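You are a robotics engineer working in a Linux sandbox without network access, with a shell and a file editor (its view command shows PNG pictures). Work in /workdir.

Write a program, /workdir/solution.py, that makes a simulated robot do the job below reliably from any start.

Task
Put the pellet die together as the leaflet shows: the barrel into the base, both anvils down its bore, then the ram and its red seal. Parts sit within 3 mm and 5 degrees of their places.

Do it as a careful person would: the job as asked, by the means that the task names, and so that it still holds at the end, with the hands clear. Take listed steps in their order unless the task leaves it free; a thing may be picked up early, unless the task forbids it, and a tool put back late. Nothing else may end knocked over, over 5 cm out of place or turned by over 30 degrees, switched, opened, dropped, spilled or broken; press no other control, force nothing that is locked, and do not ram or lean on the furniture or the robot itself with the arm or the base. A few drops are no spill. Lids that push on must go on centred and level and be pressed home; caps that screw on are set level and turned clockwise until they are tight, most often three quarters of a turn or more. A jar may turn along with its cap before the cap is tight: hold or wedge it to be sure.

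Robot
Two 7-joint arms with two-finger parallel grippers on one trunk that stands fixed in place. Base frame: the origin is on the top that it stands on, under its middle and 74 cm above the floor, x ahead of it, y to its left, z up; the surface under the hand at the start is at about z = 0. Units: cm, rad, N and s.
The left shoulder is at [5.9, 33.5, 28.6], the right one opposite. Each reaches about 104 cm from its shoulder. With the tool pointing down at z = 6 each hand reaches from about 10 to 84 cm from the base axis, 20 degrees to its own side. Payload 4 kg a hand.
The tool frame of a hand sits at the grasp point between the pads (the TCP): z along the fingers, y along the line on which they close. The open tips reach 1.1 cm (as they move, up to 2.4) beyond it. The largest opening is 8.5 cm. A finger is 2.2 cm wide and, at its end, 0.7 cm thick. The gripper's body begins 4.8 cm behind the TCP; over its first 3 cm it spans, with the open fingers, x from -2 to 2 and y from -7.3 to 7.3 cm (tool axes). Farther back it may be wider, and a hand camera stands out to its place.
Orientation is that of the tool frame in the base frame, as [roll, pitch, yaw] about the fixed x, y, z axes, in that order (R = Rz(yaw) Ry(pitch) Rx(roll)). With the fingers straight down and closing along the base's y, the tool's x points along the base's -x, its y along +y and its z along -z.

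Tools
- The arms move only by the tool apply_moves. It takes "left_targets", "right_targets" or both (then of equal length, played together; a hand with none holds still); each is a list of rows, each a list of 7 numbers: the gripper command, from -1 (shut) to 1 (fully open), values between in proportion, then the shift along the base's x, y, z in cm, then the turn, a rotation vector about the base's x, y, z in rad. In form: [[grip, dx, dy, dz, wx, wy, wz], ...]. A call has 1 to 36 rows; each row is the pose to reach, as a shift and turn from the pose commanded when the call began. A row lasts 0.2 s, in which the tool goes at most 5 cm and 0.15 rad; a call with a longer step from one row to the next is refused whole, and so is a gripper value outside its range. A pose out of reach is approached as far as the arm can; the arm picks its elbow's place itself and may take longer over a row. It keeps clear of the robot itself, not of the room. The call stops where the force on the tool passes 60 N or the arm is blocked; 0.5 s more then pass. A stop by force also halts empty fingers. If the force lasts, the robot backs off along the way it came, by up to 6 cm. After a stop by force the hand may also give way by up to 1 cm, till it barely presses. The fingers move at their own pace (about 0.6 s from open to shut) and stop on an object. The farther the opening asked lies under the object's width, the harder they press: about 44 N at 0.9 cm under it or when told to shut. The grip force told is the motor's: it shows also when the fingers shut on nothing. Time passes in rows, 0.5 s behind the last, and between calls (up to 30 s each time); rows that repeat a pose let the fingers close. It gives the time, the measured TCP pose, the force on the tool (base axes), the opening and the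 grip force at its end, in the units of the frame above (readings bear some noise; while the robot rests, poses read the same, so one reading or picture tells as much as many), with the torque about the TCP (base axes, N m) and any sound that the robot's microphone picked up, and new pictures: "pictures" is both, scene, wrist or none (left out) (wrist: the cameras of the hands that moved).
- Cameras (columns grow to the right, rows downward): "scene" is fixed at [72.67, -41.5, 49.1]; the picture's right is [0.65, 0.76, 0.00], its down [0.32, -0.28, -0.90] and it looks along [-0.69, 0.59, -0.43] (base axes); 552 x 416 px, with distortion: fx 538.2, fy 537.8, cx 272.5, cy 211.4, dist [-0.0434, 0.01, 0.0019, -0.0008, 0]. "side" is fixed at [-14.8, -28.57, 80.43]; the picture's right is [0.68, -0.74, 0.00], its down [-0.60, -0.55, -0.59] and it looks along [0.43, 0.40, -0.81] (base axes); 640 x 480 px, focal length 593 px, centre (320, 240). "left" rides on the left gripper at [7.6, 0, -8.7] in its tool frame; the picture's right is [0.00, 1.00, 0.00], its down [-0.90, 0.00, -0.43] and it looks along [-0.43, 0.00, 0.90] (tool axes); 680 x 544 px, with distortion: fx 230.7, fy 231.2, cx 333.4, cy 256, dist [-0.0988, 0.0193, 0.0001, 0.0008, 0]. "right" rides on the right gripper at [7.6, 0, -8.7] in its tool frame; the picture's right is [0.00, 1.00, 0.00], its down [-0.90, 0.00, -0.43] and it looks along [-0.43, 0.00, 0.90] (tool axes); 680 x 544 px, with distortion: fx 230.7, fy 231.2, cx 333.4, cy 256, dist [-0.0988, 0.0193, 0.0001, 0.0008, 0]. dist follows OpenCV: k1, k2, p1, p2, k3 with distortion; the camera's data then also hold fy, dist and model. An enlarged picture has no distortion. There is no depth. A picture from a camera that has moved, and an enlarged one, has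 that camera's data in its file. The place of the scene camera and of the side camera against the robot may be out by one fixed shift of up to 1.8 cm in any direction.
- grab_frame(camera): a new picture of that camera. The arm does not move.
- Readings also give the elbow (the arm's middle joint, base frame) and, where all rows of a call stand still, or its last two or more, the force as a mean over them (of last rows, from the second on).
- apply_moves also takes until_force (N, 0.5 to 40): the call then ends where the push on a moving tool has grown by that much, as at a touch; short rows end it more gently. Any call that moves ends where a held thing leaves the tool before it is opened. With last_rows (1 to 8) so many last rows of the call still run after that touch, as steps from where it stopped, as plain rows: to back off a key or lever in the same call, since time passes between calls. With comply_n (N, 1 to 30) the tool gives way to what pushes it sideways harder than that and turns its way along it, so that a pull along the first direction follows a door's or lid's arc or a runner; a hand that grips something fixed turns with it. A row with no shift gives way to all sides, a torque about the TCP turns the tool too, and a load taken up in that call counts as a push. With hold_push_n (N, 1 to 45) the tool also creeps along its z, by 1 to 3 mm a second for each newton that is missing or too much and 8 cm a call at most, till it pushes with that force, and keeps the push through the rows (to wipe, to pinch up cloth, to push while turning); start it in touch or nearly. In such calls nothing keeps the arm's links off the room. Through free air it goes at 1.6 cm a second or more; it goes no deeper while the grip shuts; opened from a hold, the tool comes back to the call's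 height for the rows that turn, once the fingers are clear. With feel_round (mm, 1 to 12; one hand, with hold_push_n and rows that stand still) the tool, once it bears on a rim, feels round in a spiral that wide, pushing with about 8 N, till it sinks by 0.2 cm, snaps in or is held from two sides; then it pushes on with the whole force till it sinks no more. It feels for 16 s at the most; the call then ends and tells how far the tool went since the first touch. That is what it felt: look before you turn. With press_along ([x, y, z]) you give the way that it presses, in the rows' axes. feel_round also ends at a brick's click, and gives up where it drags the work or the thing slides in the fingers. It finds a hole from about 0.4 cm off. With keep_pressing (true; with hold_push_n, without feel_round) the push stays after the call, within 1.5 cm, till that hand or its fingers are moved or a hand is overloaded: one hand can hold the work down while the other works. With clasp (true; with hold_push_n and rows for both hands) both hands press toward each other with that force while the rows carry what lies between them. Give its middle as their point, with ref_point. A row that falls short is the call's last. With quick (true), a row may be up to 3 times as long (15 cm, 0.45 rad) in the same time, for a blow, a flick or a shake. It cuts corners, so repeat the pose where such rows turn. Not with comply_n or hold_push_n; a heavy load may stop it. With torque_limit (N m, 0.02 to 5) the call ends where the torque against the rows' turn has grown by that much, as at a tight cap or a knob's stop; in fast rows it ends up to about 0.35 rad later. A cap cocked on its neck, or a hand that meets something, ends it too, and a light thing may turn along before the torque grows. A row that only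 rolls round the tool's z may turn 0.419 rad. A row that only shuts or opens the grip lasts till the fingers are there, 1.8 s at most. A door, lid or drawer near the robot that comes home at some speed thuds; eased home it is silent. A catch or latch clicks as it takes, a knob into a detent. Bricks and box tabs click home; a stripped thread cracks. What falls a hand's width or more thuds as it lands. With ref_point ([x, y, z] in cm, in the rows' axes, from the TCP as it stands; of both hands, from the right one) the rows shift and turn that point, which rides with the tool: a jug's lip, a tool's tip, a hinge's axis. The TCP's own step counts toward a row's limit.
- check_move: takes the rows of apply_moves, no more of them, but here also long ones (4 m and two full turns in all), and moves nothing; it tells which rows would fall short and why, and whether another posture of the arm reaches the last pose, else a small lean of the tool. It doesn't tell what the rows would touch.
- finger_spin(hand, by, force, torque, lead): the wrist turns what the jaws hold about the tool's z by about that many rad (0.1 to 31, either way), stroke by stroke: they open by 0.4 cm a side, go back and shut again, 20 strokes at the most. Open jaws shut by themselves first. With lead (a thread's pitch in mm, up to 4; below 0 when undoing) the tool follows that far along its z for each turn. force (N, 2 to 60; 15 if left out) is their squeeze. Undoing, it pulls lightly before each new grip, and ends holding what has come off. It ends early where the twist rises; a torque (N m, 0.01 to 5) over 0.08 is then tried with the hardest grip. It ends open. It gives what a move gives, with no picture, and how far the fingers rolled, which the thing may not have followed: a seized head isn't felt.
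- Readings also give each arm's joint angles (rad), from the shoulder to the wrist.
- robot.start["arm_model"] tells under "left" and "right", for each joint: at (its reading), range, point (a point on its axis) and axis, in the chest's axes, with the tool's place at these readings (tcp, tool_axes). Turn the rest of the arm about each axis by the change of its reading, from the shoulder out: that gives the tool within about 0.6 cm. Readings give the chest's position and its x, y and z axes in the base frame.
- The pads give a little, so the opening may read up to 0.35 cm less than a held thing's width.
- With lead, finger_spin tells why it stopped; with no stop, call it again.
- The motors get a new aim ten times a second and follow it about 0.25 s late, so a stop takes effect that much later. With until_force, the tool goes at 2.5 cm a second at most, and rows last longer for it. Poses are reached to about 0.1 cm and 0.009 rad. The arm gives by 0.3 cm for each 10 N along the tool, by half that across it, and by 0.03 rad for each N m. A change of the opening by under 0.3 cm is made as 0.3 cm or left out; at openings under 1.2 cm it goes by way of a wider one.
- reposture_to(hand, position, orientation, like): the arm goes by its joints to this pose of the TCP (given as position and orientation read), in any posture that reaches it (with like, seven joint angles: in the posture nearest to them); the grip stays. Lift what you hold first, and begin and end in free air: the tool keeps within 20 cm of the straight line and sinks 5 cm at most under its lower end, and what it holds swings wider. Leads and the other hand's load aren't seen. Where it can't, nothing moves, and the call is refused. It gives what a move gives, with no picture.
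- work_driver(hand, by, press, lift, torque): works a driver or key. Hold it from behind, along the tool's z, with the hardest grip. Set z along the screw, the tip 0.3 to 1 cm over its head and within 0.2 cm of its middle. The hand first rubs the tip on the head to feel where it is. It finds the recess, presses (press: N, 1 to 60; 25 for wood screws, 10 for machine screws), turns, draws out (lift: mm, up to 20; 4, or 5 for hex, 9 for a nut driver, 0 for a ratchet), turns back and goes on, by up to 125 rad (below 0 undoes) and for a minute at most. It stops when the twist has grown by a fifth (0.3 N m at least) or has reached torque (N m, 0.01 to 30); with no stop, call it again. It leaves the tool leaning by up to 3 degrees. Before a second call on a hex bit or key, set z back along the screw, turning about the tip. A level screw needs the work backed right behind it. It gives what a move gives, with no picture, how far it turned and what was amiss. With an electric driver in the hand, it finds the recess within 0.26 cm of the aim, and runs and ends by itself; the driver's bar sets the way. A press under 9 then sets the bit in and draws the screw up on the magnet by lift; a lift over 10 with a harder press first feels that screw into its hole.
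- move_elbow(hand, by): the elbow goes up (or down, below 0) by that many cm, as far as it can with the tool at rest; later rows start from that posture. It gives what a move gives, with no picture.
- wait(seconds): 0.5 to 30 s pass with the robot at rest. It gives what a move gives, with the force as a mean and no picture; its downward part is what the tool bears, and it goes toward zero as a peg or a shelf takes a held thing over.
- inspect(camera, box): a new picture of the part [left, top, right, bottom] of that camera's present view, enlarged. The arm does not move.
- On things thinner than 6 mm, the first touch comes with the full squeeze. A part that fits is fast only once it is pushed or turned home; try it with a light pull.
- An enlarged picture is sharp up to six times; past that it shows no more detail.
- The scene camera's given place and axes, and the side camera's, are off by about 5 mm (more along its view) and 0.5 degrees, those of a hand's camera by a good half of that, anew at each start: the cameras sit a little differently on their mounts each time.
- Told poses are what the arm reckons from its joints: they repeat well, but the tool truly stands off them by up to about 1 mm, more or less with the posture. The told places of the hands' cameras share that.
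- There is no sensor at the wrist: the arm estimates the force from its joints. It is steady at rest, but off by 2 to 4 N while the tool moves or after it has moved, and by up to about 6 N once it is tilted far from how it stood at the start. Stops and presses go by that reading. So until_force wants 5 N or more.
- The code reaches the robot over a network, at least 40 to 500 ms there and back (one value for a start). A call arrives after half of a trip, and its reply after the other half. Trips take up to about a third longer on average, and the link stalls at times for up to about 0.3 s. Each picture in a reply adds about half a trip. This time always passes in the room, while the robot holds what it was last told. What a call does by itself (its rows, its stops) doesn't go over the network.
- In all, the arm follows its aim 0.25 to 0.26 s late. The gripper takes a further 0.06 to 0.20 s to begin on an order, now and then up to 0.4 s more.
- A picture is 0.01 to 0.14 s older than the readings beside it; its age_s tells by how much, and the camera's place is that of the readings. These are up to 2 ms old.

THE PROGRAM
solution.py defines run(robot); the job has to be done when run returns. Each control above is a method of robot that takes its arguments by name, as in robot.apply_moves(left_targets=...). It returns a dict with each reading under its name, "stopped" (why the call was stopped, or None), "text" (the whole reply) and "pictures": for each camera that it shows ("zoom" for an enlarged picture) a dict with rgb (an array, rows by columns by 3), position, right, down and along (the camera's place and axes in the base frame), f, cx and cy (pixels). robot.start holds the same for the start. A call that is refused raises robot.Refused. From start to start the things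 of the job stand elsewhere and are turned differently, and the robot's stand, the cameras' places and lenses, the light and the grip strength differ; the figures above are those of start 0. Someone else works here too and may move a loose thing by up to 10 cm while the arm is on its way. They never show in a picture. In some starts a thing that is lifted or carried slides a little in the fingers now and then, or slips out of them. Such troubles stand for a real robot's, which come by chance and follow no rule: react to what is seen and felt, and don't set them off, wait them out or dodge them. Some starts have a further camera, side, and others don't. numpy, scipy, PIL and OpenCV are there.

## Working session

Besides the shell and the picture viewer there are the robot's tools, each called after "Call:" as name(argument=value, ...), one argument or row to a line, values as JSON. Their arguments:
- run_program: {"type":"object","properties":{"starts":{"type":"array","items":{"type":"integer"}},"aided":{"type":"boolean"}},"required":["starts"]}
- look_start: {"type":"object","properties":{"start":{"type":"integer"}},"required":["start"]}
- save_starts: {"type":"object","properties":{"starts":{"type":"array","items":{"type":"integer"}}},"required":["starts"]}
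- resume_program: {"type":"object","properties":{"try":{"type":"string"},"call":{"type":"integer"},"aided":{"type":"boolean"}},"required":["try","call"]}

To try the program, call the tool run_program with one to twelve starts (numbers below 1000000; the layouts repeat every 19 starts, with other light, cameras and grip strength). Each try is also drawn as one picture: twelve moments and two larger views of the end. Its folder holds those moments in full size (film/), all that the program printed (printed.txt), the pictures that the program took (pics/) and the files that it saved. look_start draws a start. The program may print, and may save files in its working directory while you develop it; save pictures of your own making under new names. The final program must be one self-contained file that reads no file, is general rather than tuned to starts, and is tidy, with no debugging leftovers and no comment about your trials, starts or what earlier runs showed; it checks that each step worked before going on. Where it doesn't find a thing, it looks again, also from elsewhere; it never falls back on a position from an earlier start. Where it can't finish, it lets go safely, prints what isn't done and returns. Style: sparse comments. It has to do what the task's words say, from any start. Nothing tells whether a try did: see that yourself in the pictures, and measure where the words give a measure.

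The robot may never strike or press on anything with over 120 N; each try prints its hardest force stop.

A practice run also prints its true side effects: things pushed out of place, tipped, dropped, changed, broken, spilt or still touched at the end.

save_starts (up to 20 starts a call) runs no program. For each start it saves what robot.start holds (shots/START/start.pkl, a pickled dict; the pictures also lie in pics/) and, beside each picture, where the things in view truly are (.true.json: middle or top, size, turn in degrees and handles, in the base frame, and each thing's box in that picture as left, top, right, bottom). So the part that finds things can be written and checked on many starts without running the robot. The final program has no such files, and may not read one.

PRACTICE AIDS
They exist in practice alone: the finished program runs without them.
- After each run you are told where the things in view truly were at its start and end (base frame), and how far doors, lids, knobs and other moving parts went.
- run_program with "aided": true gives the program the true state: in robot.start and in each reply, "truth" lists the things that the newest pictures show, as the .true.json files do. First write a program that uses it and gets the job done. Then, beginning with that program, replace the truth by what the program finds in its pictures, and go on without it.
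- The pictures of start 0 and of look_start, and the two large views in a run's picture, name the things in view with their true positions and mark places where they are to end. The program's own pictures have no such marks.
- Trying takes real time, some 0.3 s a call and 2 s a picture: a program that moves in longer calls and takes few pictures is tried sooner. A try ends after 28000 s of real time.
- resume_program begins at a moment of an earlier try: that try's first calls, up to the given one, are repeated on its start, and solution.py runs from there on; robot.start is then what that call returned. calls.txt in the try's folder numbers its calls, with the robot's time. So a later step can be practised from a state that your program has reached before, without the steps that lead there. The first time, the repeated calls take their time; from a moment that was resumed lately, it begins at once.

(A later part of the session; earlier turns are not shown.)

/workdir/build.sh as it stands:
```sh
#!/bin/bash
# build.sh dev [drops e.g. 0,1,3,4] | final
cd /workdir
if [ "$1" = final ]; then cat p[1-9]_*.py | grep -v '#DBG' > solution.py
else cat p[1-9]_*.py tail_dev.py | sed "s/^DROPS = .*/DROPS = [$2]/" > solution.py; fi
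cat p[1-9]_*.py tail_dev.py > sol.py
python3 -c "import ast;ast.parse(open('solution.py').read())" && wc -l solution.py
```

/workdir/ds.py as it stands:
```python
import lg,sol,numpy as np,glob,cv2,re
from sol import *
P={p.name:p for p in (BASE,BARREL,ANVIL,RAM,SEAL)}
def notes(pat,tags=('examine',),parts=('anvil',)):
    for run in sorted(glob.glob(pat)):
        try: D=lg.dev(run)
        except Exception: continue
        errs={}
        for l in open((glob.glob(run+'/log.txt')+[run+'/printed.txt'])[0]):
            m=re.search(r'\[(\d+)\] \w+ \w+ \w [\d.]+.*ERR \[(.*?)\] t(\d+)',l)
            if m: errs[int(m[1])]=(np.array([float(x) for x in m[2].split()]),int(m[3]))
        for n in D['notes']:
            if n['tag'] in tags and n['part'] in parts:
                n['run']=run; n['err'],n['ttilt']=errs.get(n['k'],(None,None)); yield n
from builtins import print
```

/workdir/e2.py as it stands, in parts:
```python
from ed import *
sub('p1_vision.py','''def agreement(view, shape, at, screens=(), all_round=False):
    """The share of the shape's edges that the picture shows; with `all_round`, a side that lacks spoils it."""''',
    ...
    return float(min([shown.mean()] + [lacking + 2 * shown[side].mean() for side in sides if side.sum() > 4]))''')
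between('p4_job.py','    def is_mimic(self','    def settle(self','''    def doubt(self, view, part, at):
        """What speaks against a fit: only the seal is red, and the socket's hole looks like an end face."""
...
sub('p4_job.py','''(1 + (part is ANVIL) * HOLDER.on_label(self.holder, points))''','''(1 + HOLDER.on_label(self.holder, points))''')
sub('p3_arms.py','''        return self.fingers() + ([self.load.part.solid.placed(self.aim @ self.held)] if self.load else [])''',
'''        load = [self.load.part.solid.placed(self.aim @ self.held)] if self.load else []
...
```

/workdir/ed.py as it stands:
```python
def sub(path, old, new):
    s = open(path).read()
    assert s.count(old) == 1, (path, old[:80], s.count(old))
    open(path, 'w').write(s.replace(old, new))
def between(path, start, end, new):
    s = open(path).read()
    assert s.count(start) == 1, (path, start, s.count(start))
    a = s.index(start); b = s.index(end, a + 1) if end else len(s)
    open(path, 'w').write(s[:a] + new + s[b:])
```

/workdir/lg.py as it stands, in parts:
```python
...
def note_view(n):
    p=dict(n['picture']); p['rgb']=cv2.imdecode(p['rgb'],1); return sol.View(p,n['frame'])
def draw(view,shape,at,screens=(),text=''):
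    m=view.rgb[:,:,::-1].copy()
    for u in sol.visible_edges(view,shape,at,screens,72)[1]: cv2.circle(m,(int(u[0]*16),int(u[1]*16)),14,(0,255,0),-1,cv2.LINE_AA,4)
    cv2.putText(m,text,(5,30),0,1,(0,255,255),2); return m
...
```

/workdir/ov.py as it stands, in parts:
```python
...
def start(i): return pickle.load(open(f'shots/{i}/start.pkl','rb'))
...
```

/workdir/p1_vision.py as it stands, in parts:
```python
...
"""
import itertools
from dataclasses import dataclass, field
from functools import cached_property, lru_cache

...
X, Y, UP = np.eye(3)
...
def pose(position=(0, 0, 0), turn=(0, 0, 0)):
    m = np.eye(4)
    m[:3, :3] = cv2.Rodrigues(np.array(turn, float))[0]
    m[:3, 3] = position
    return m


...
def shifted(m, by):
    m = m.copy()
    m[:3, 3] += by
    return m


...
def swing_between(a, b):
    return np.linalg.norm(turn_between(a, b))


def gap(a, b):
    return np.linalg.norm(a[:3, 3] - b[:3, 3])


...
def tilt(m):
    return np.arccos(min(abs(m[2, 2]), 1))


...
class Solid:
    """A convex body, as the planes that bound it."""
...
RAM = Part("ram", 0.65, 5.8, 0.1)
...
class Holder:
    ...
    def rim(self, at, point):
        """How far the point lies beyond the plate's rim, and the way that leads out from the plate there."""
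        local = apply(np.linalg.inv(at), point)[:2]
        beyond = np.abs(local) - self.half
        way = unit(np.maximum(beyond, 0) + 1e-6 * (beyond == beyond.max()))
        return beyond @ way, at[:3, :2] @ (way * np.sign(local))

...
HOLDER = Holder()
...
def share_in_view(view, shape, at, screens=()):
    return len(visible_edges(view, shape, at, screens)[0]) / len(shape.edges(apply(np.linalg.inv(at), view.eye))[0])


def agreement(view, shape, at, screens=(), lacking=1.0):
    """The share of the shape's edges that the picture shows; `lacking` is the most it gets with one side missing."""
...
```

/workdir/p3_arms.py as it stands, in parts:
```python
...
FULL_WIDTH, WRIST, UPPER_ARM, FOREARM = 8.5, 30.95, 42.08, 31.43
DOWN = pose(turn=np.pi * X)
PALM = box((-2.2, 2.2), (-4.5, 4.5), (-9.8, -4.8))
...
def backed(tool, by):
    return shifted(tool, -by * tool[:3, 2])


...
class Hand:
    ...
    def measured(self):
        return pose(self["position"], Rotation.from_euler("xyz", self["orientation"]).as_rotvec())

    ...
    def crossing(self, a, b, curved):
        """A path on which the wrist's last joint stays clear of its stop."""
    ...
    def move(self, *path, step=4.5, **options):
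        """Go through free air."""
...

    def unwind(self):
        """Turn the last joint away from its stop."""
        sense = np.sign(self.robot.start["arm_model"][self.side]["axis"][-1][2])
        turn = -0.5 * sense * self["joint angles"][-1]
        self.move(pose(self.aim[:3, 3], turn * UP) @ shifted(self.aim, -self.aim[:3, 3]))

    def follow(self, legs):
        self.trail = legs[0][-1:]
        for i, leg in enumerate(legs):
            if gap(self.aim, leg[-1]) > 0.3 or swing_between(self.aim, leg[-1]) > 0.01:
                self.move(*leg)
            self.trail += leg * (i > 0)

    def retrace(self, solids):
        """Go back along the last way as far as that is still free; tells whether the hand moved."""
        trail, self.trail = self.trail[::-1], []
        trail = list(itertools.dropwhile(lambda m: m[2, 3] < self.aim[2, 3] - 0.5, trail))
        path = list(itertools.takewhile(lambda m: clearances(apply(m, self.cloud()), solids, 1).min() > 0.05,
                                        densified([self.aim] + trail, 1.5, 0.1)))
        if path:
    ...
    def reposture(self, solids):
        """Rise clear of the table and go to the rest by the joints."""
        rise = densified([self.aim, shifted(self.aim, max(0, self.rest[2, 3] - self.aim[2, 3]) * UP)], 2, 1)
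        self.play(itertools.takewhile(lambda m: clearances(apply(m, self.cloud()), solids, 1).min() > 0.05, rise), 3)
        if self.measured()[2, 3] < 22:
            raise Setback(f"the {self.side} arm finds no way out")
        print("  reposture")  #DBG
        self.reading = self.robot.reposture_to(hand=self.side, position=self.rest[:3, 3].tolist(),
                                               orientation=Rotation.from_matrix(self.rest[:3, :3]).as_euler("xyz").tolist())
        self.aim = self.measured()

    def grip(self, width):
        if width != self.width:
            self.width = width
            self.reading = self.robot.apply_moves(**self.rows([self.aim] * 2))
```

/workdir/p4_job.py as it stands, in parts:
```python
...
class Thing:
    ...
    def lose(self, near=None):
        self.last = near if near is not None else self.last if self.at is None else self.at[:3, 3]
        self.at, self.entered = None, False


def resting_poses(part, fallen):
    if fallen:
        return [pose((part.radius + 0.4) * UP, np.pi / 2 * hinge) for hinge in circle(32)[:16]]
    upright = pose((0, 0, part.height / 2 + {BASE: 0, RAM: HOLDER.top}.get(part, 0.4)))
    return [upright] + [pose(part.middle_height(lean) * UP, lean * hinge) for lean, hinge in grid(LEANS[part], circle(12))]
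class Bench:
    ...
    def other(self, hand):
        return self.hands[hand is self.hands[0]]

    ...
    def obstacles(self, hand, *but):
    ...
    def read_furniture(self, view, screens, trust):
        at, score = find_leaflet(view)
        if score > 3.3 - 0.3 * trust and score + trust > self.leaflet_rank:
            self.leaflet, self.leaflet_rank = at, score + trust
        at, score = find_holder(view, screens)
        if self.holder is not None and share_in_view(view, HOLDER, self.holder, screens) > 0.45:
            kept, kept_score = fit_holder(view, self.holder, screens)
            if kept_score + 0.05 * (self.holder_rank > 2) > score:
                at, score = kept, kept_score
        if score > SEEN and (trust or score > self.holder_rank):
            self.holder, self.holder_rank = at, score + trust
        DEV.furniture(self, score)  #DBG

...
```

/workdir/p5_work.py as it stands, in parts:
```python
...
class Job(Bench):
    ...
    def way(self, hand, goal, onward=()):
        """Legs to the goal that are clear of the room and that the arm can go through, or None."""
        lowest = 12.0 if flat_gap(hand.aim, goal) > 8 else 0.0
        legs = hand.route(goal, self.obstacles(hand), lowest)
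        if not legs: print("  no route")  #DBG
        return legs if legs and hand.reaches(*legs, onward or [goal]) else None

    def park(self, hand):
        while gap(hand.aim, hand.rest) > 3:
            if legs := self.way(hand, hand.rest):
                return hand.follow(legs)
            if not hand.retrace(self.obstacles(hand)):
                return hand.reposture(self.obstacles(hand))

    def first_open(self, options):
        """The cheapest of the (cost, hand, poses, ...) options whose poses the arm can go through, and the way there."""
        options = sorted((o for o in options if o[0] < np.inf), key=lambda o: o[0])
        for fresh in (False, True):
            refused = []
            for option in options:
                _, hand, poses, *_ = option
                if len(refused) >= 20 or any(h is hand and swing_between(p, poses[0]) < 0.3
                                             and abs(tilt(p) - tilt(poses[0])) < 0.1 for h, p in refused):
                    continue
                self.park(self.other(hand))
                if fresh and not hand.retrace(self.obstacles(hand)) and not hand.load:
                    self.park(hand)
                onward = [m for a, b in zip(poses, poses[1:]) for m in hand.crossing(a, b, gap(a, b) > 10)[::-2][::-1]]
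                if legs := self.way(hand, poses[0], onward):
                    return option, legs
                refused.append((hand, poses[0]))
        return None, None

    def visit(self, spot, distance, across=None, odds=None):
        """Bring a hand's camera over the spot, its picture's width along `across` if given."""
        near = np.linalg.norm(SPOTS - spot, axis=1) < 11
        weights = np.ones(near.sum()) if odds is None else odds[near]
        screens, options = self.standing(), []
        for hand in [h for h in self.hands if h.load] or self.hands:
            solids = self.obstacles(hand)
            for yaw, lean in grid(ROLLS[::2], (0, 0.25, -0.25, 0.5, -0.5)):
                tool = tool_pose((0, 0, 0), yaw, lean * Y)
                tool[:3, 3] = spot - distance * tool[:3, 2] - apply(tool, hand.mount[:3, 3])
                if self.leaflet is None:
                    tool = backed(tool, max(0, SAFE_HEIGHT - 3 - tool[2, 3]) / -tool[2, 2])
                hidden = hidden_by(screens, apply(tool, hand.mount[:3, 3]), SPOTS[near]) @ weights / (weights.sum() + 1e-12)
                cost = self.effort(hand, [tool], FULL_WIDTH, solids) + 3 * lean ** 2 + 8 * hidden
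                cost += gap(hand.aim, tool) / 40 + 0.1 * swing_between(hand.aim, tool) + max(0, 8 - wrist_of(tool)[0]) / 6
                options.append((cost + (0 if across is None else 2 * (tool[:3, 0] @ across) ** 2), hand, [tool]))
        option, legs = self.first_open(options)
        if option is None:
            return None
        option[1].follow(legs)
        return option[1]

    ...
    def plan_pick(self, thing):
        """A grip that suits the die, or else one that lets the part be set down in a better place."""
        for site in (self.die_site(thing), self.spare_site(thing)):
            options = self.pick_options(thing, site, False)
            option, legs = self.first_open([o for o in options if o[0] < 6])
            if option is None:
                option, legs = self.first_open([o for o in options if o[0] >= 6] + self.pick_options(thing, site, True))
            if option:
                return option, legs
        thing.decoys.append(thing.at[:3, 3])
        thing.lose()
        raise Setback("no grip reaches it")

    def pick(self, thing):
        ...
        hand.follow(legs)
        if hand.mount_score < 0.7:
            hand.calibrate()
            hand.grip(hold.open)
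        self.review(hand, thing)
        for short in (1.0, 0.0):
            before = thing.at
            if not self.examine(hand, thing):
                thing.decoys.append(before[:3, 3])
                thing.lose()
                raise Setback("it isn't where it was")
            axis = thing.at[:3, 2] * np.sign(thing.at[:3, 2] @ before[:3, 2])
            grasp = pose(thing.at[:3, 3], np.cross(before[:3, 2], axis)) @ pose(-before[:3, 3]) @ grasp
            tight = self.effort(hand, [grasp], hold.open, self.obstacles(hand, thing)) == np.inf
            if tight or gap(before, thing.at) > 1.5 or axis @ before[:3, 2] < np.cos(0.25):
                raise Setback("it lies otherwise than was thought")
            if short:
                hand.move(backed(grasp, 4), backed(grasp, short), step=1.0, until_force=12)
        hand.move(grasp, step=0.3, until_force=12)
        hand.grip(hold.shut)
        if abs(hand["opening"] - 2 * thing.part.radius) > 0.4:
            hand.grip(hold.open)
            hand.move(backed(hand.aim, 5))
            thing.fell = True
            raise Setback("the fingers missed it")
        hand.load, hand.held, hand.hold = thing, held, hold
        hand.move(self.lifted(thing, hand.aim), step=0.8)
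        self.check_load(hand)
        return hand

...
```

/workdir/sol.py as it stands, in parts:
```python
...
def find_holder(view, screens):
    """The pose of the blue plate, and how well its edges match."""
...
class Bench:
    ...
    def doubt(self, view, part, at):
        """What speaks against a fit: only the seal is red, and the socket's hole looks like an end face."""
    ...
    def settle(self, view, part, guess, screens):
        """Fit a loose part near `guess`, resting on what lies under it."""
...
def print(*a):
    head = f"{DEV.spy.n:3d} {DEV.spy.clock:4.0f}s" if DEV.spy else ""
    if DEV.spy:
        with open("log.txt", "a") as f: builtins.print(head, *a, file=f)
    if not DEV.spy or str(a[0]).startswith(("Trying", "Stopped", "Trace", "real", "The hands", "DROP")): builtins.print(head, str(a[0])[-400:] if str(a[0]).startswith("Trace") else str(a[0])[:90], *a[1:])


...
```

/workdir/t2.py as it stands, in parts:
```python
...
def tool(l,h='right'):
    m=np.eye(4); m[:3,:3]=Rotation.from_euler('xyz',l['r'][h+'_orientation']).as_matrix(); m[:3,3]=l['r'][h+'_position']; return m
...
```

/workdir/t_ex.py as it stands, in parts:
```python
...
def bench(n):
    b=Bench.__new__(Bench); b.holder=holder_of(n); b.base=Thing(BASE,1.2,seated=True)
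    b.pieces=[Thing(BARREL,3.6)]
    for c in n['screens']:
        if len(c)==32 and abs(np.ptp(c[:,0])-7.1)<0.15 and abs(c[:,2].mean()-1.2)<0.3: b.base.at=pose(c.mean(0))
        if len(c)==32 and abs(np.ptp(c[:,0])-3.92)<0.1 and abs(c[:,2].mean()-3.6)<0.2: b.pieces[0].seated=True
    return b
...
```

```bash
cd /workdir && cat > t.py <<'E'
from t_ex import *
ns={n['k']:n for n in notes('runs/016_start19',('examine',),('ram','barrel'))}
n=ns[38]; b=bench(n); sc=[Solid(c) for c in n['screens']]; v=lg.note_view(n)
at=pose((22.29,-16.59,3.7))
print(b.holder, agreement(v,RAM,at,sc),agreement(v,RAM,at,sc,0.3),b.doubt(v,RAM,at))
a2,s=b.settle(v,RAM,ns[1]['at'],sc); print(a2[:3,3],s)
m=lg.draw(v,RAM,at,sc)
n=ns[9]; b=bench(n); sc=[Solid(c) for c in n['screens']]; v=lg.note_view(n)
print(HOLDER.rim(b.holder,n['at'][:3,3]), b.holder)
cv2.imwrite('v/a.jpg',m)
E
python3 t.py
```

```text
[[  0.01  -1.     0.    19.98]
 [  1.     0.01   0.   -10.79]
 [  0.     0.     1.     0.  ]
 [  0.     0.     0.     1.  ]] 0.6419187049606626 0.3301435841829177 0.0
[ 22.29 -16.59   3.7 ] 0.3207478726932428
(np.float64(2.5094500012659022), array([0., 1., 0.])) [[ -0.     1.     0.    20.25]
 [ -1.    -0.     0.   -10.64]
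 [  0.     0.     1.     0.  ]
 [  0.     0.     0.     1.  ]]
```

View /workdir/v/a.jpg

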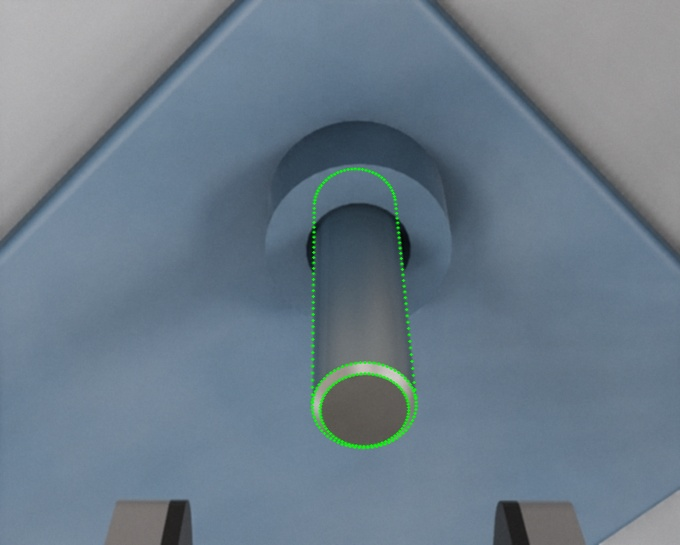

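```bash
cd /workdir && for r in runs/01[3-6]_*; do echo -n "$r: "; grep -ho "holder ([^)]*) [0-9.]*" $r/log.txt $r/printed.txt 2>/dev/null | python3 -c "
import sys,re
out=[];last=None
for l in sys.stdin:
    x,y,a,s=map(float,re.findall(r'-?[\d.]+',l))
    if last is None or abs((a-last[2]+180)%360-180)>4 or abs(x-last[0])+abs(y-last[1])>1.2: out.append((x,y,a,s))
    last=(x,y,a)
print(out)"; done
```

```text
runs/013_start1: [(16.4, -11.7, -89.0, 0.61)]
runs/013_start2: [(19.3, 0.1, -91.0, 0.39), (21.1, -0.5, -91.0, 0.5)]
runs/013_start3: [(21.1, -11.6, -99.0, 0.45)]
runs/013_start4: [(19.7, -12.9, -91.0, 0.61), (20.1, -15.7, -90.0, 0.57)]
runs/014_start12: [(13.0, 7.8, 42.0, 0.52), (15.8, 7.9, 41.0, 0.55)]
runs/014_start17: [(15.6, -4.2, -90.0, 0.71), (14.9, -6.0, -91.0, 0.55)]
runs/014_start5: [(20.1, -8.6, -100.0, 0.58)]
runs/014_start6: [(16.5, -8.9, -90.0, 0.53)]
runs/014_start7: [(16.8, -5.8, -90.0, 0.66), (15.3, -5.0, -90.0, 0.53)]
runs/015_start10: [(56.4, 14.7, 44.0, 0.55)]
runs/015_start11: [(13.4, -14.3, -88.0, 0.66)]
runs/015_start12: [(13.0, 7.8, 42.0, 0.52), (15.8, 7.9, 41.0, 0.55)]
runs/015_start17: [(15.6, -4.2, -90.0, 0.71)]
runs/015_start5: [(20.1, -8.6, -100.0, 0.58)]
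runs/015_start7: [(16.8, -5.8, -90.0, 0.66), (15.3, -5.0, -90.0, 0.53)]
runs/015_start8: [(19.9, -10.7, -90.0, 0.59)]
runs/015_start9: [(20.2, -11.9, -83.0, 0.6)]
runs/016_start13: [(57.6, 13.2, 40.0, 0.63), (57.6, 14.8, 40.0, 0.47)]
runs/016_start14: [(19.6, -7.7, -87.0, 0.65), (19.7, -9.0, -87.0, 0.69)]
runs/016_start15: [(19.8, -5.6, -90.0, 0.64)]
runs/016_start16: [(27.0, 13.3, 135.0, 0.52), (28.0, 14.6, 136.0, 0.57)]
runs/016_start18: [(17.9, -17.1, -84.0, 0.59), (19.4, -17.5, -85.0, 0.51)]
runs/016_start19: [(19.2, -10.6, -90.0, 0.67), (20.0, -10.8, 90.0, 0.72), (19.9, -10.6, -90.0, 0.6)]
```

```bash
cd /workdir && cat > e3.py <<'E'
from ed import *
sub('p4_job.py','''        at, score = find_holder(view, screens)
''','''        at, score = find_holder(view, screens)
        if score and self.holder_rank > 2 and swing_between(at, self.holder) > np.pi / 2:
            at = at if share_in_view(view, HOLDER, at, screens) > 0.8 else at @ pose(turn=np.pi * UP)
''')
between('p5_work.py','    def first_open(self','    def visit(self','''    def first_open(self, options):
        """The cheapest of the (cost, hand, poses, ...) options whose poses the arm can go through, and the way there."""
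        options = sorted((o for o in options if o[0] < np.inf), key=lambda o: o[0])
        for _ in range(2):
            refused = {option[1]: [] for option in options}
            for option in options:
                _, hand, poses, *_ = option
                alike = (swing_between(p, poses[0]) < 0.3 and abs(tilt(p) - tilt(poses[0])) < 0.1 for p in refused[hand])
                if len(refused[hand]) >= 14 or any(alike):
                    continue
                self.park(self.other(hand))
                onward = [m for a, b in zip(poses, poses[1:]) for m in hand.crossing(a, b, gap(a, b) > 10)[::-2][::-1]]
                if legs := self.way(hand, poses[0], onward):
                    return option, legs
                refused[hand].append(poses[0])
            astray = [hand for hand in refused if gap(hand.aim, hand.rest) > 3]
            if not astray:
                break
            for hand in astray:
                hand.retrace(self.obstacles(hand)) if hand.load else self.park(hand)
        return None, None

''')
between('p3_arms.py','    def unwind(self):','    def follow(self','''    def unwind(self):
        """Turn the last joint away from its stop, and bring a shoulder that leans backward round to the front."""
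        sense = np.sign(self.robot.start["arm_model"][self.side]["axis"][-1][2])
        turn = -0.5 * sense * self["joint angles"][-1]
        self.move(pose(self.aim[:3, 3], turn * UP) @ shifted(self.aim, -self.aim[:3, 3]))
        if self["joint angles"][1] < 0:
            self.move(shifted(self.aim, 6 * UP))
            with suppress(self.robot.Refused):
                self.swing_to(self.aim)
            print("  unflipped", self["joint angles"], self["position"], self["elbow"])  #DBG

    def swing_to(self, tool):
        """Go by the joints into the posture with the elbow up."""
        angles = Rotation.from_matrix(tool[:3, :3]).as_euler("xyz")
        self.reading = self.robot.reposture_to(hand=self.side, position=tool[:3, 3].tolist(), orientation=angles.tolist(),
                                               like=ELBOW_UP)
        self.aim, self.trail = self.measured(), []

''')
between('p3_arms.py','''        self.reading = self.robot.reposture_to(hand=self.side, position=self.rest''','    def grip(self','''        self.swing_to(self.rest)

''')
sub('p3_arms.py','''DOWN = pose''','''ELBOW_UP = [0, 0.4, 0, 1.5, 0, 1.3, 0]
DOWN = pose''')
sub('p1_vision.py','''import itertools
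''','''import itertools
from contextlib import suppress
''')
sub('p5_work.py','''            hand.move(backed(hand.aim, 5))
            thing.fell = True
''','''            hand.move(backed(hand.aim, 5))
            thing.fell = True
            thing.reject()
''')
sub('p5_work.py','''        thing.decoys.append(thing.at[:3, 3])
        thing.lose()
''','''        thing.reject()
''')
sub('p5_work.py','''                thing.decoys.append(before[:3, 3])
                thing.lose()
''','''                thing.reject()
''')
sub('p4_job.py','''        self.at, self.entered = None, False
''','''        self.at, self.entered = None, False

    def reject(self):
        """A place that has misled twice is passed over in later searches."""
        self.decoys.append(self.at[:3, 3])
        self.lose()
''')
E
python3 e3.py && ./build.sh dev 0,1,3,4
```

```text
1859 solution.py
```

Call:
run_program(
  starts=[13,16,19,7],
  aided=true,
)

```text
start 13: the program ran to its end; ended at 637 s after 363 calls; force stops 0; side effects: none; picture: runs/017_start13/film.png
truly, at the start (base frame, cm): die base middle [47.7, -3.1, 1.2], turned 34.0 degrees; die barrel middle [51.4, 5.3, 2.4], turned -85.0 degrees; die anvil middle [53.4, 11.0, 1.3], turned -132.0 degrees; die anvil middle [64.1, 11.9, 1.3], turned -77.0 degrees; die ram middle [60.8, 20.0, 3.7], turned 40.0 degrees; ram seal middle [60.1, 13.7, 1.3], turned 104.0 degrees; pellet die leaflet middle [22.8, 19.0, 13.3], turned 37.0 degrees; die parts holder middle [57.8, 14.3, 1.2], turned 40.0 degrees
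truly, at the end (base frame, cm): die base middle [47.7, -3.1, 1.2], turned 34.0 degrees; die barrel middle [48.2, -3.9, 3.6], turned -83.0 degrees; die anvil middle [48.2, -3.9, 2.1], turned 57.0 degrees; die anvil middle [48.2, -3.9, 5.9], turned 100.0 degrees; die ram middle [61.0, 20.2, 3.7], turned 41.0 degrees; ram seal middle [60.4, 13.8, 1.3], turned 105.0 degrees; lens wipe box middle [43.9, 63.6, 3.5], turned 38.0 degrees
 38   71s Trying the barrel again: the left arm stopped short: stopped in row 3 (left hand): the hel
 39   72s Trying the barrel again: it slipped from the fingers.
 54   98s DROP barrel near [51.  5.  5.]
 54  101s Trying the barrel again: the left arm stopped short: stopped: the held thing left the tool
 55  103s Trying the barrel again: it slipped from the fingers.
 98  164s Trying the anvil again: the left arm stopped short: stopped in row 5 (left hand): the held
 99  166s Trying the anvil again: it slipped from the fingers.
119  191s DROP anvil near [50. -0. 12.]
119  194s Trying the anvil again: the left arm stopped short: stopped: the held thing left the tool.
120  196s Trying the anvil again: it slipped from the fingers.
168  255s Trying the anvil again: the left arm stopped short: stopped in row 5 (left hand): the held
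169  256s Trying the anvil again: it slipped from the fingers.
189  283s Trying the anvil again: the left arm stopped short: stopped in row 10 (left hand): the hel
190  285s Trying the anvil again: it slipped from the fingers.
203  302s Trying the anvil again: it isn't where it was.
226  348s Trying the anvil again: it isn't where it was.
357  621s Stopped, as the anvil wasn't found. Not in place: anvil, ram, seal.
361  637s real 1033 s, cpu 250 s

start 16: the program ran to its end; ended at 373 s after 248 calls; force stops 0; side effects: none; picture: runs/017_start16/film.png
truly, at the start (base frame, cm): die base middle [51.3, 1.7, 1.2], turned -74.0 degrees; die barrel middle [35.5, 17.6, 2.4], turned -18.0 degrees; die anvil middle [25.3, 9.9, 1.3], turned -142.0 degrees; die anvil middle [24.9, 26.1, 0.5], turned -94.0 degrees; die ram middle [21.9, 17.0, 3.7], turned 135.0 degrees; ram seal middle [20.8, 11.8, 1.0], turned -82.0 degrees; pellet die leaflet middle [31.0, -21.2, 13.3], turned 120.0 degrees; die parts holder middle [27.9, 14.5, 1.2], turned 135.0 degrees
truly, at the end (base frame, cm): die base middle [51.4, 1.7, 1.2], turned -74.0 degrees; die barrel middle [50.4, 1.4, 3.6], turned -31.0 degrees; die anvil middle [50.4, 1.4, 2.1], turned -120.0 degrees; die anvil middle [50.4, 1.4, 3.1], turned -124.0 degrees; die ram middle [50.4, 1.4, 6.5], turned -96.0 degrees; ram seal middle [50.5, 1.4, 6.1], turned -135.0 degrees; pellet die leaflet middle [31.0, -21.2, 13.3], turned 120.0 degrees; label tape roll middle [49.5, -69.3, 1.0], turned 135.0 degrees
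 38   63s DROP barrel near [36. 18.  6.]
 38   66s Trying the barrel again: the left arm stopped short: stopped: the held thing left the tool
 39   68s Trying the barrel again: it slipped from the fingers.
 79  123s DROP anvil near [25. 10.  4.]
 79  126s Trying the anvil again: the left arm stopped short: stopped: the held thing left the tool.
 80  127s Trying the anvil again: it slipped from the fingers.
122  191s Trying the anvil again: it isn't where it was.
166  244s DROP ram near [42.  6. 14.]
166  249s Trying the ram again: the right arm stopped short: stopped: the held thing left the tool.
167  250s Trying the ram again: it slipped from the fingers.
245  373s real 605 s, cpu 75 s

start 19: the program ran to its end; ended at 640 s after 402 calls; force stops 0; side effects: none; picture: runs/017_start19/film.png
truly, at the start (base frame, cm): die base middle [15.8, 12.7, 1.2], turned 96.0 degrees; die barrel middle [22.7, 0.6, 2.4], turned -104.0 degrees; die anvil middle [22.4, -7.3, 1.3], turned -128.0 degrees; die anvil middle [13.2, -20.5, 0.5], turned 96.0 degrees; die ram middle [22.5, -16.6, 3.7], turned -90.0 degrees; ram seal middle [16.5, -1.2, 1.2], turned -69.0 degrees; pellet die leaflet middle [45.7, 10.4, 13.3], turned -92.0 degrees; die parts holder middle [20.0, -10.6, 1.2], turned -90.0 degrees; lens wipe box middle [64.0, -36.0, 3.5], turned -97.0 degrees
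truly, at the end (base frame, cm): die base middle [15.7, 12.7, 1.2], turned 96.0 degrees; die barrel middle [16.8, 12.8, 3.6], turned 175.0 degrees; die anvil middle [24.6, 3.0, 0.7], turned -72.0 degrees; die anvil middle [16.7, 12.8, 2.1], turned 25.0 degrees; die ram middle [19.0, 6.0, 0.7], turned 180.0 degrees; ram seal middle [16.5, -1.2, 1.2], turned -70.0 degrees
 40   58s DROP barrel near [19.  9. 12.]
 40   62s Trying the barrel again: the right arm stopped short: stopped: the held thing left the too
 41   63s Trying the barrel again: it slipped from the fingers.
 85  117s DROP anvil near [20.  3. 12.]
 85  121s Trying the anvil again: the right arm stopped short: stopped: the held thing left the tool
 86  122s Trying the anvil again: it slipped from the fingers.
103  145s Trying the anvil again: the fingers missed it.
122  170s Trying the anvil again: the fingers missed it.
139  197s Trying the anvil again: it isn't where it was.
158  227s Trying the anvil again: the fingers missed it.
230  352s Trying the ram again: an anvil is missing from the bore.
233  352s DROP ram near [18.  2. 14.]
233  356s Trying the anvil again: the left arm stopped short: stopped: the held thing left the tool.
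234  358s Trying the anvil again: it slipped from the fingers.
394  622s Stopped, as the anvil wasn't found. Not in place: anvil, ram, seal.
399  640s real 1036 s, cpu 227 s

start 7: the program ran to its end; ended at 944 s after 507 calls; force stops 0; side effects: none; picture: runs/017_start7/film.png
truly, at the start (base frame, cm): die base middle [14.0, 20.9, 1.2], turned -21.0 degrees; die barrel middle [11.4, 4.8, 2.5], turned -78.0 degrees; die anvil middle [9.9, -0.8, 1.3], turned 134.0 degrees; die anvil middle [10.3, -8.7, 1.3], turned 178.0 degrees; die ram middle [17.5, -11.5, 3.7], turned -90.0 degrees; ram seal middle [17.1, -16.2, 0.5], turned -148.0 degrees; pellet die leaflet middle [37.3, 21.0, 13.3], turned -76.0 degrees; die parts holder middle [15.0, -5.5, 1.2], turned -90.0 degrees; label tape roll middle [59.0, 69.0, 1.0], turned -90.0 degrees
truly, at the end (base frame, cm): die base middle [14.0, 20.9, 1.2], turned -21.0 degrees; die barrel middle [13.7, 19.9, 3.6], turned -82.0 degrees; die anvil middle [8.7, 19.6, 0.7], turned 155.0 degrees; die anvil middle [13.7, 19.9, 2.1], turned -172.0 degrees; die ram middle [17.5, -11.5, 3.7], turned 18.0 degrees; ram seal middle [17.1, -16.2, 0.5], turned -148.0 degrees; pellet die leaflet middle [37.3, 21.0, 13.3], turned -76.0 degrees
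 43   62s DROP barrel near [13. 19. 12.]
 43   66s Trying the barrel again: the right arm stopped short: stopped: the held thing left the too
 44   68s Trying the barrel again: it slipped from the fingers.
102  180s DROP anvil near [13. 13. 12.]
102  184s Trying the anvil again: the right arm stopped short: stopped: the held thing left the tool
103  186s Trying the anvil again: it slipped from the fingers.
124  217s Trying the anvil again: the fingers missed it.
155  273s Trying the anvil again: the right arm stopped short: stopped in row 10 (right hand): the h
156  274s Trying the anvil again: it slipped from the fingers.
173  302s Trying the anvil again: the fingers missed it.
214  390s Trying the anvil again: the fingers missed it.
284  519s DROP ram near [15.  9. 14.]
284  523s Trying the ram again: the right arm stopped short: stopped: the held thing left the tool.
285  525s Trying the ram again: it slipped from the fingers.
295  538s Trying the ram again: it isn't where it was.
347  630s Trying the ram again: an anvil is missing from the bore.
501  934s Stopped, as the anvil wasn't found. Not in place: anvil, ram, seal.
504  944s real 1414 s, cpu 292 s
```

```bash
cd /workdir; grep -v 'check:\|no route\|holder ' runs/017_start13/log.txt | cut -c1-170 | sed -n '1,8p;60,135p'
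```

```text
  3    3s   calibrate left 0.87 [ 0.11 -0.12 -0.42]
  6   16s   unflipped [-0.76  0.27 -1.36  1.36  0.27  1.71  1.58] [39.13 24.11 43.  ] [13.   41.09 69.28]
 10   19s   calibrate right 0.94 [ 0.37  0.2  -0.43]
 21   37s    [1] examine ram l 0.75 [60.6  20.05  3.7 ] tilt 0.0 40px/cm  ERR [-0.2   0.05  0.  ] t0
 21   37s     comb base [48.  -4.   1.2] 0.55 fallen False
 22   37s    [2] examine base l 0.65 [48.04 -4.01  1.2 ] tilt 0.0 38px/cm  ERR [-0.22 -0.08 -0.  ] t0
 22   37s     comb barrel [51.2  5.3  2.5] 0.62 fallen False
 23   37s    [3] examine barrel l 0.75 [51.14  5.32  2.44] tilt 14.7 39px/cm  ERR [-0.26  0.02  0.04] t15
119  191s DROP anvil near [50. -0. 12.]
119  194s   STOPPED stopped: the held thing left the tool
119  194s Trying the anvil again: the left arm stopped short: stopped: the held thing left the tool.
120  196s Trying the anvil again: it slipped from the fingers.
120  196s   look 0 at [51. -4.  1.] for ['anvil']
125  200s     comb anvil [50.5  2.   0.5] 0.79 fallen False
126  200s    [28] examine anvil l 0.50 [50.55  2.04  0.5 ] tilt 0.0 43px/cm  ERR [-0.05  0.04  0.  ] t0
127  200s   pick anvil with left cost 1.4 tilt 0.00 lean 0.00 open 3.0 twist -1.5 at [50.5  2.   0.5] t0
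131  210s    [29] examine anvil l 0.55 [50.58  2.01  0.5 ] tilt 0.0 74px/cm  ERR [-0.02  0.01  0.  ] t0
133  213s    [30] examine anvil l 0.55 [50.58  1.98  0.51] tilt 0.0 93px/cm  ERR [-0.02 -0.02  0.01] t0
137  218s    [31] held anvil l 0.56 [50.52  1.97  2.58] tilt 0.0 98px/cm slid [-0.    0.    0.03] 0.3  ERR [-0.08  0.07  0.08] t0
141  222s    [32] examine base l 0.63 [48.17 -3.92  1.23] tilt 0.0 54px/cm  ERR [-0.09  0.01  0.03] t0
142  222s    [33] held anvil l 0.55 [48.2  -3.92  7.68] tilt 0.0 99px/cm slid [ 0.01 -0.    0.  ] 0.1  ERR [-0.1  -0.02  0.08] t0
144  226s   lower: None [-1.6  0.8  6.8]
145  226s    [34] held anvil l 0.53 [48.19 -3.94  5.99] tilt 0.0 99px/cm slid [-0. -0.  0.] 0.1  ERR [-0.01  0.06  0.09] t0
145  226s   short 0.29 of entry 0.43
147  228s    [35] examine base l 0.58 [48.17 -3.92  1.22] tilt 0.0 55px/cm  ERR [-0.08  0.01  0.02] t0
148  228s    [36] held anvil l 0.52 [48.14 -3.92  7.03] tilt 0.4 99px/cm slid [0.01 0.   0.01] 0.1  ERR [-0.06 -0.02  0.03] t0
150  232s   lower: None [-1.6 -2.2  1.8]
151  232s    [37] held anvil l 0.57 [48.16 -3.94  5.71] tilt 0.0 99px/cm slid [-0.  0. -0.] 0.1  ERR [-0.04 -0.04  0.01] t0
151  232s   short 0.01 of entry 0.42
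154  236s    [38] examine base l 0.62 [48.17 -3.89  1.23] tilt 0.0 55px/cm  ERR [-0.09  0.04  0.03] t0
155  236s    [39] on_axis anvil l 0.21 [48.17 -3.88  5.52] tilt 0.1 71px/cm  ERR [-0.03  0.02  3.42] t0
155  236s The anvil is in place.
156  236s   pick anvil with left cost 1.5 tilt 0.00 lean 0.00 open 3.0 twist -0.4 at [63.9 11.9  1.3] t0
160  244s    [40] examine anvil l 0.73 [64.23 11.94  1.31] tilt 0.0 75px/cm  ERR [-0.17 -0.06  0.01] t0
162  247s    [41] examine anvil l 0.61 [64.22 11.98  1.31] tilt 0.0 92px/cm  ERR [-0.18 -0.02  0.01] t0
166  252s    [42] held anvil l 0.49 [64.17 11.9   3.31] tilt 0.0 98px/cm slid [ 0.01 -0.   -0.  ] 0.1  ERR [-0.23  0.   -0.09] t0
168  255s   STOPPED stopped in row 5 (left hand): the held thing left the tool; the commanded pose is now the measured one
168  255s Trying the anvil again: the left arm stopped short: stopped in row 5 (left hand): the held thing left the tool; the commanded pose is now the measured one.
169  256s Trying the anvil again: it slipped from the fingers.
169  256s   look 0 at [64. 12.  1.] for ['anvil']
174  260s     comb anvil [66.7  7.4  0.5] 0.50 fallen False
175  260s    [43] examine anvil l 0.47 [66.71  7.36  0.5 ] tilt 0.0 45px/cm  ERR [-0.19 -0.04 -0.  ] t0
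176  260s   pick anvil with left cost 1.4 tilt 0.00 lean 0.00 open 3.0 twist -0.9 at [66.7  7.4  0.5] t0
180  270s    [44] examine anvil l 0.60 [66.75  7.39  0.5 ] tilt 0.0 75px/cm  ERR [-0.15 -0.01  0.  ] t0
182  273s    [45] examine anvil l 0.65 [66.78  7.39  0.51] tilt 0.0 93px/cm  ERR [-0.12 -0.01  0.01] t0
186  278s    [46] held anvil l 0.61 [66.83  7.36  2.59] tilt 0.4 98px/cm slid [-0.02  0.    0.02] 0.2  ERR [-0.07 -0.04  0.09] t0
189  283s   STOPPED stopped in row 10 (left hand): the held thing left the tool; the commanded pose is now the measured one
189  283s Trying the anvil again: the left arm stopped short: stopped in row 10 (left hand): the held thing left the tool; the commanded pose is now the measured one.
190  285s Trying the anvil again: it slipped from the fingers.
190  285s   look 0 at [50. -4.  1.] for ['anvil']
195  289s     comb anvil [48.1 -3.8  6.1] 0.45 fallen False
196  289s    [47] examine anvil l 0.33 [48.19 -3.99  6.1 ] tilt 0.0 54px/cm  ERR [-0.01 -0.09  0.2 ] t118
197  289s     comb anvil [48.1 -3.8  6.1] 0.46 fallen False
198  289s    [48] examine anvil l 0.33 [48.24 -3.86  6.1 ] tilt 0.0 53px/cm  ERR [0.04 0.04 0.2 ] t118
199  289s   pick anvil with left cost 1.5 tilt 0.00 lean 0.00 open 3.0 twist -1.1 at [48.2 -3.9  6.1] t0
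203  302s    [49] examine anvil l 0.21 [48.08 -4.07  6.1 ] tilt 0.0 75px/cm  ERR [-0.12 -0.17  0.2 ] t118
203  302s Trying the anvil again: it isn't where it was.
203  302s   look 0 at [48. -2.  1.] for ['anvil']
209  308s     comb anvil [62.1 10.9  1.3] 0.39 fallen False
210  308s    [50] examine anvil l 0.28 [61.1  10.06  1.3 ] tilt 0.0 38px/cm  ERR [12.9  13.96 -0.8 ] t0
210  308s     comb anvil [60.5  9.5  1.3] 0.37 fallen False
211  308s    [51] examine anvil l 0.30 [60.12  9.19  1.3 ] tilt 0.0 39px/cm  ERR [11.92 13.09 -0.8 ] t0
213  308s     comb anvil [62.1 10.9  1.3] 0.37 fallen False
214  308s    [52] examine anvil l 0.28 [61.1  10.06  1.3 ] tilt 0.0 38px/cm  ERR [12.9  13.96 -0.8 ] t0
214  308s     comb anvil [61.1 10.   1.3] 0.36 fallen False
215  308s    [53] examine anvil l 0.28 [60.11  9.19  1.3 ] tilt 0.0 39px/cm  ERR [11.91 13.09 -0.8 ] t0
216  308s     comb anvil [48.2 -3.7  6.1] 0.30 fallen False
217  308s    [54] examine anvil l 0.17 [48.28 -3.81  6.1 ] tilt 0.0 54px/cm  ERR [0.08 0.09 0.2 ] t118
217  308s     comb anvil [62.3 12.5  0.7] 0.59 fallen True
218  308s    [55] examine anvil l 0.60 [61.63 10.64  1.46] tilt 89.4 38px/cm  ERR [13.43 14.54 -0.64] t0
219  308s   pick anvil with left cost 17.1 tilt 0.56 lean 1.00 open 2.0 twist 2.4 at [61.6 10.6  1.5] t89
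226  348s    [56] examine anvil l 0.11 [60.16 12.23  1.45] tilt 89.5 83px/cm  ERR [11.96 16.13 -0.65] t0
226  348s Trying the anvil again: it isn't where it was.
226  348s   look 0 at [62. 10.  1.] for ['anvil']
231  356s     comb anvil [59.1  7.9  1.3] 0.31 fallen False
232  356s    [57] examine anvil l 0.23 [60.52  9.16  1.3 ] tilt 0.0 46px/cm  ERR [12.32 13.06 -0.8 ] t0
232  356s     comb anvil [62.5 10.9  1.3] 0.31 fallen False
233  356s    [58] examine anvil l 0.25 [62.45 10.84  1.3 ] tilt 0.0 46px/cm  ERR [14.25 14.74 -0.8 ] t0
234  356s     comb anvil [59.1  7.9  1.3] 0.32 fallen False
235  356s    [59] examine anvil l 0.23 [60.53  9.16  1.3 ] tilt 0.0 46px/cm  ERR [12.33 13.06 -0.8 ] t0
235  356s     comb anvil [60.1  8.7  1.3] 0.31 fallen False
236  356s    [60] examine anvil l 0.22 [59.11  7.93  1.3 ] tilt 0.0 44px/cm  ERR [10.91 11.83 -0.8 ] t0
237  356s     comb anvil [62.6 10.8  1.3] 0.34 fallen False
238  356s    [61] examine anvil l 0.25 [62.44 10.83  1.3 ] tilt 0.0 45px/cm  ERR [14.24 14.73 -0.8 ] t0
```

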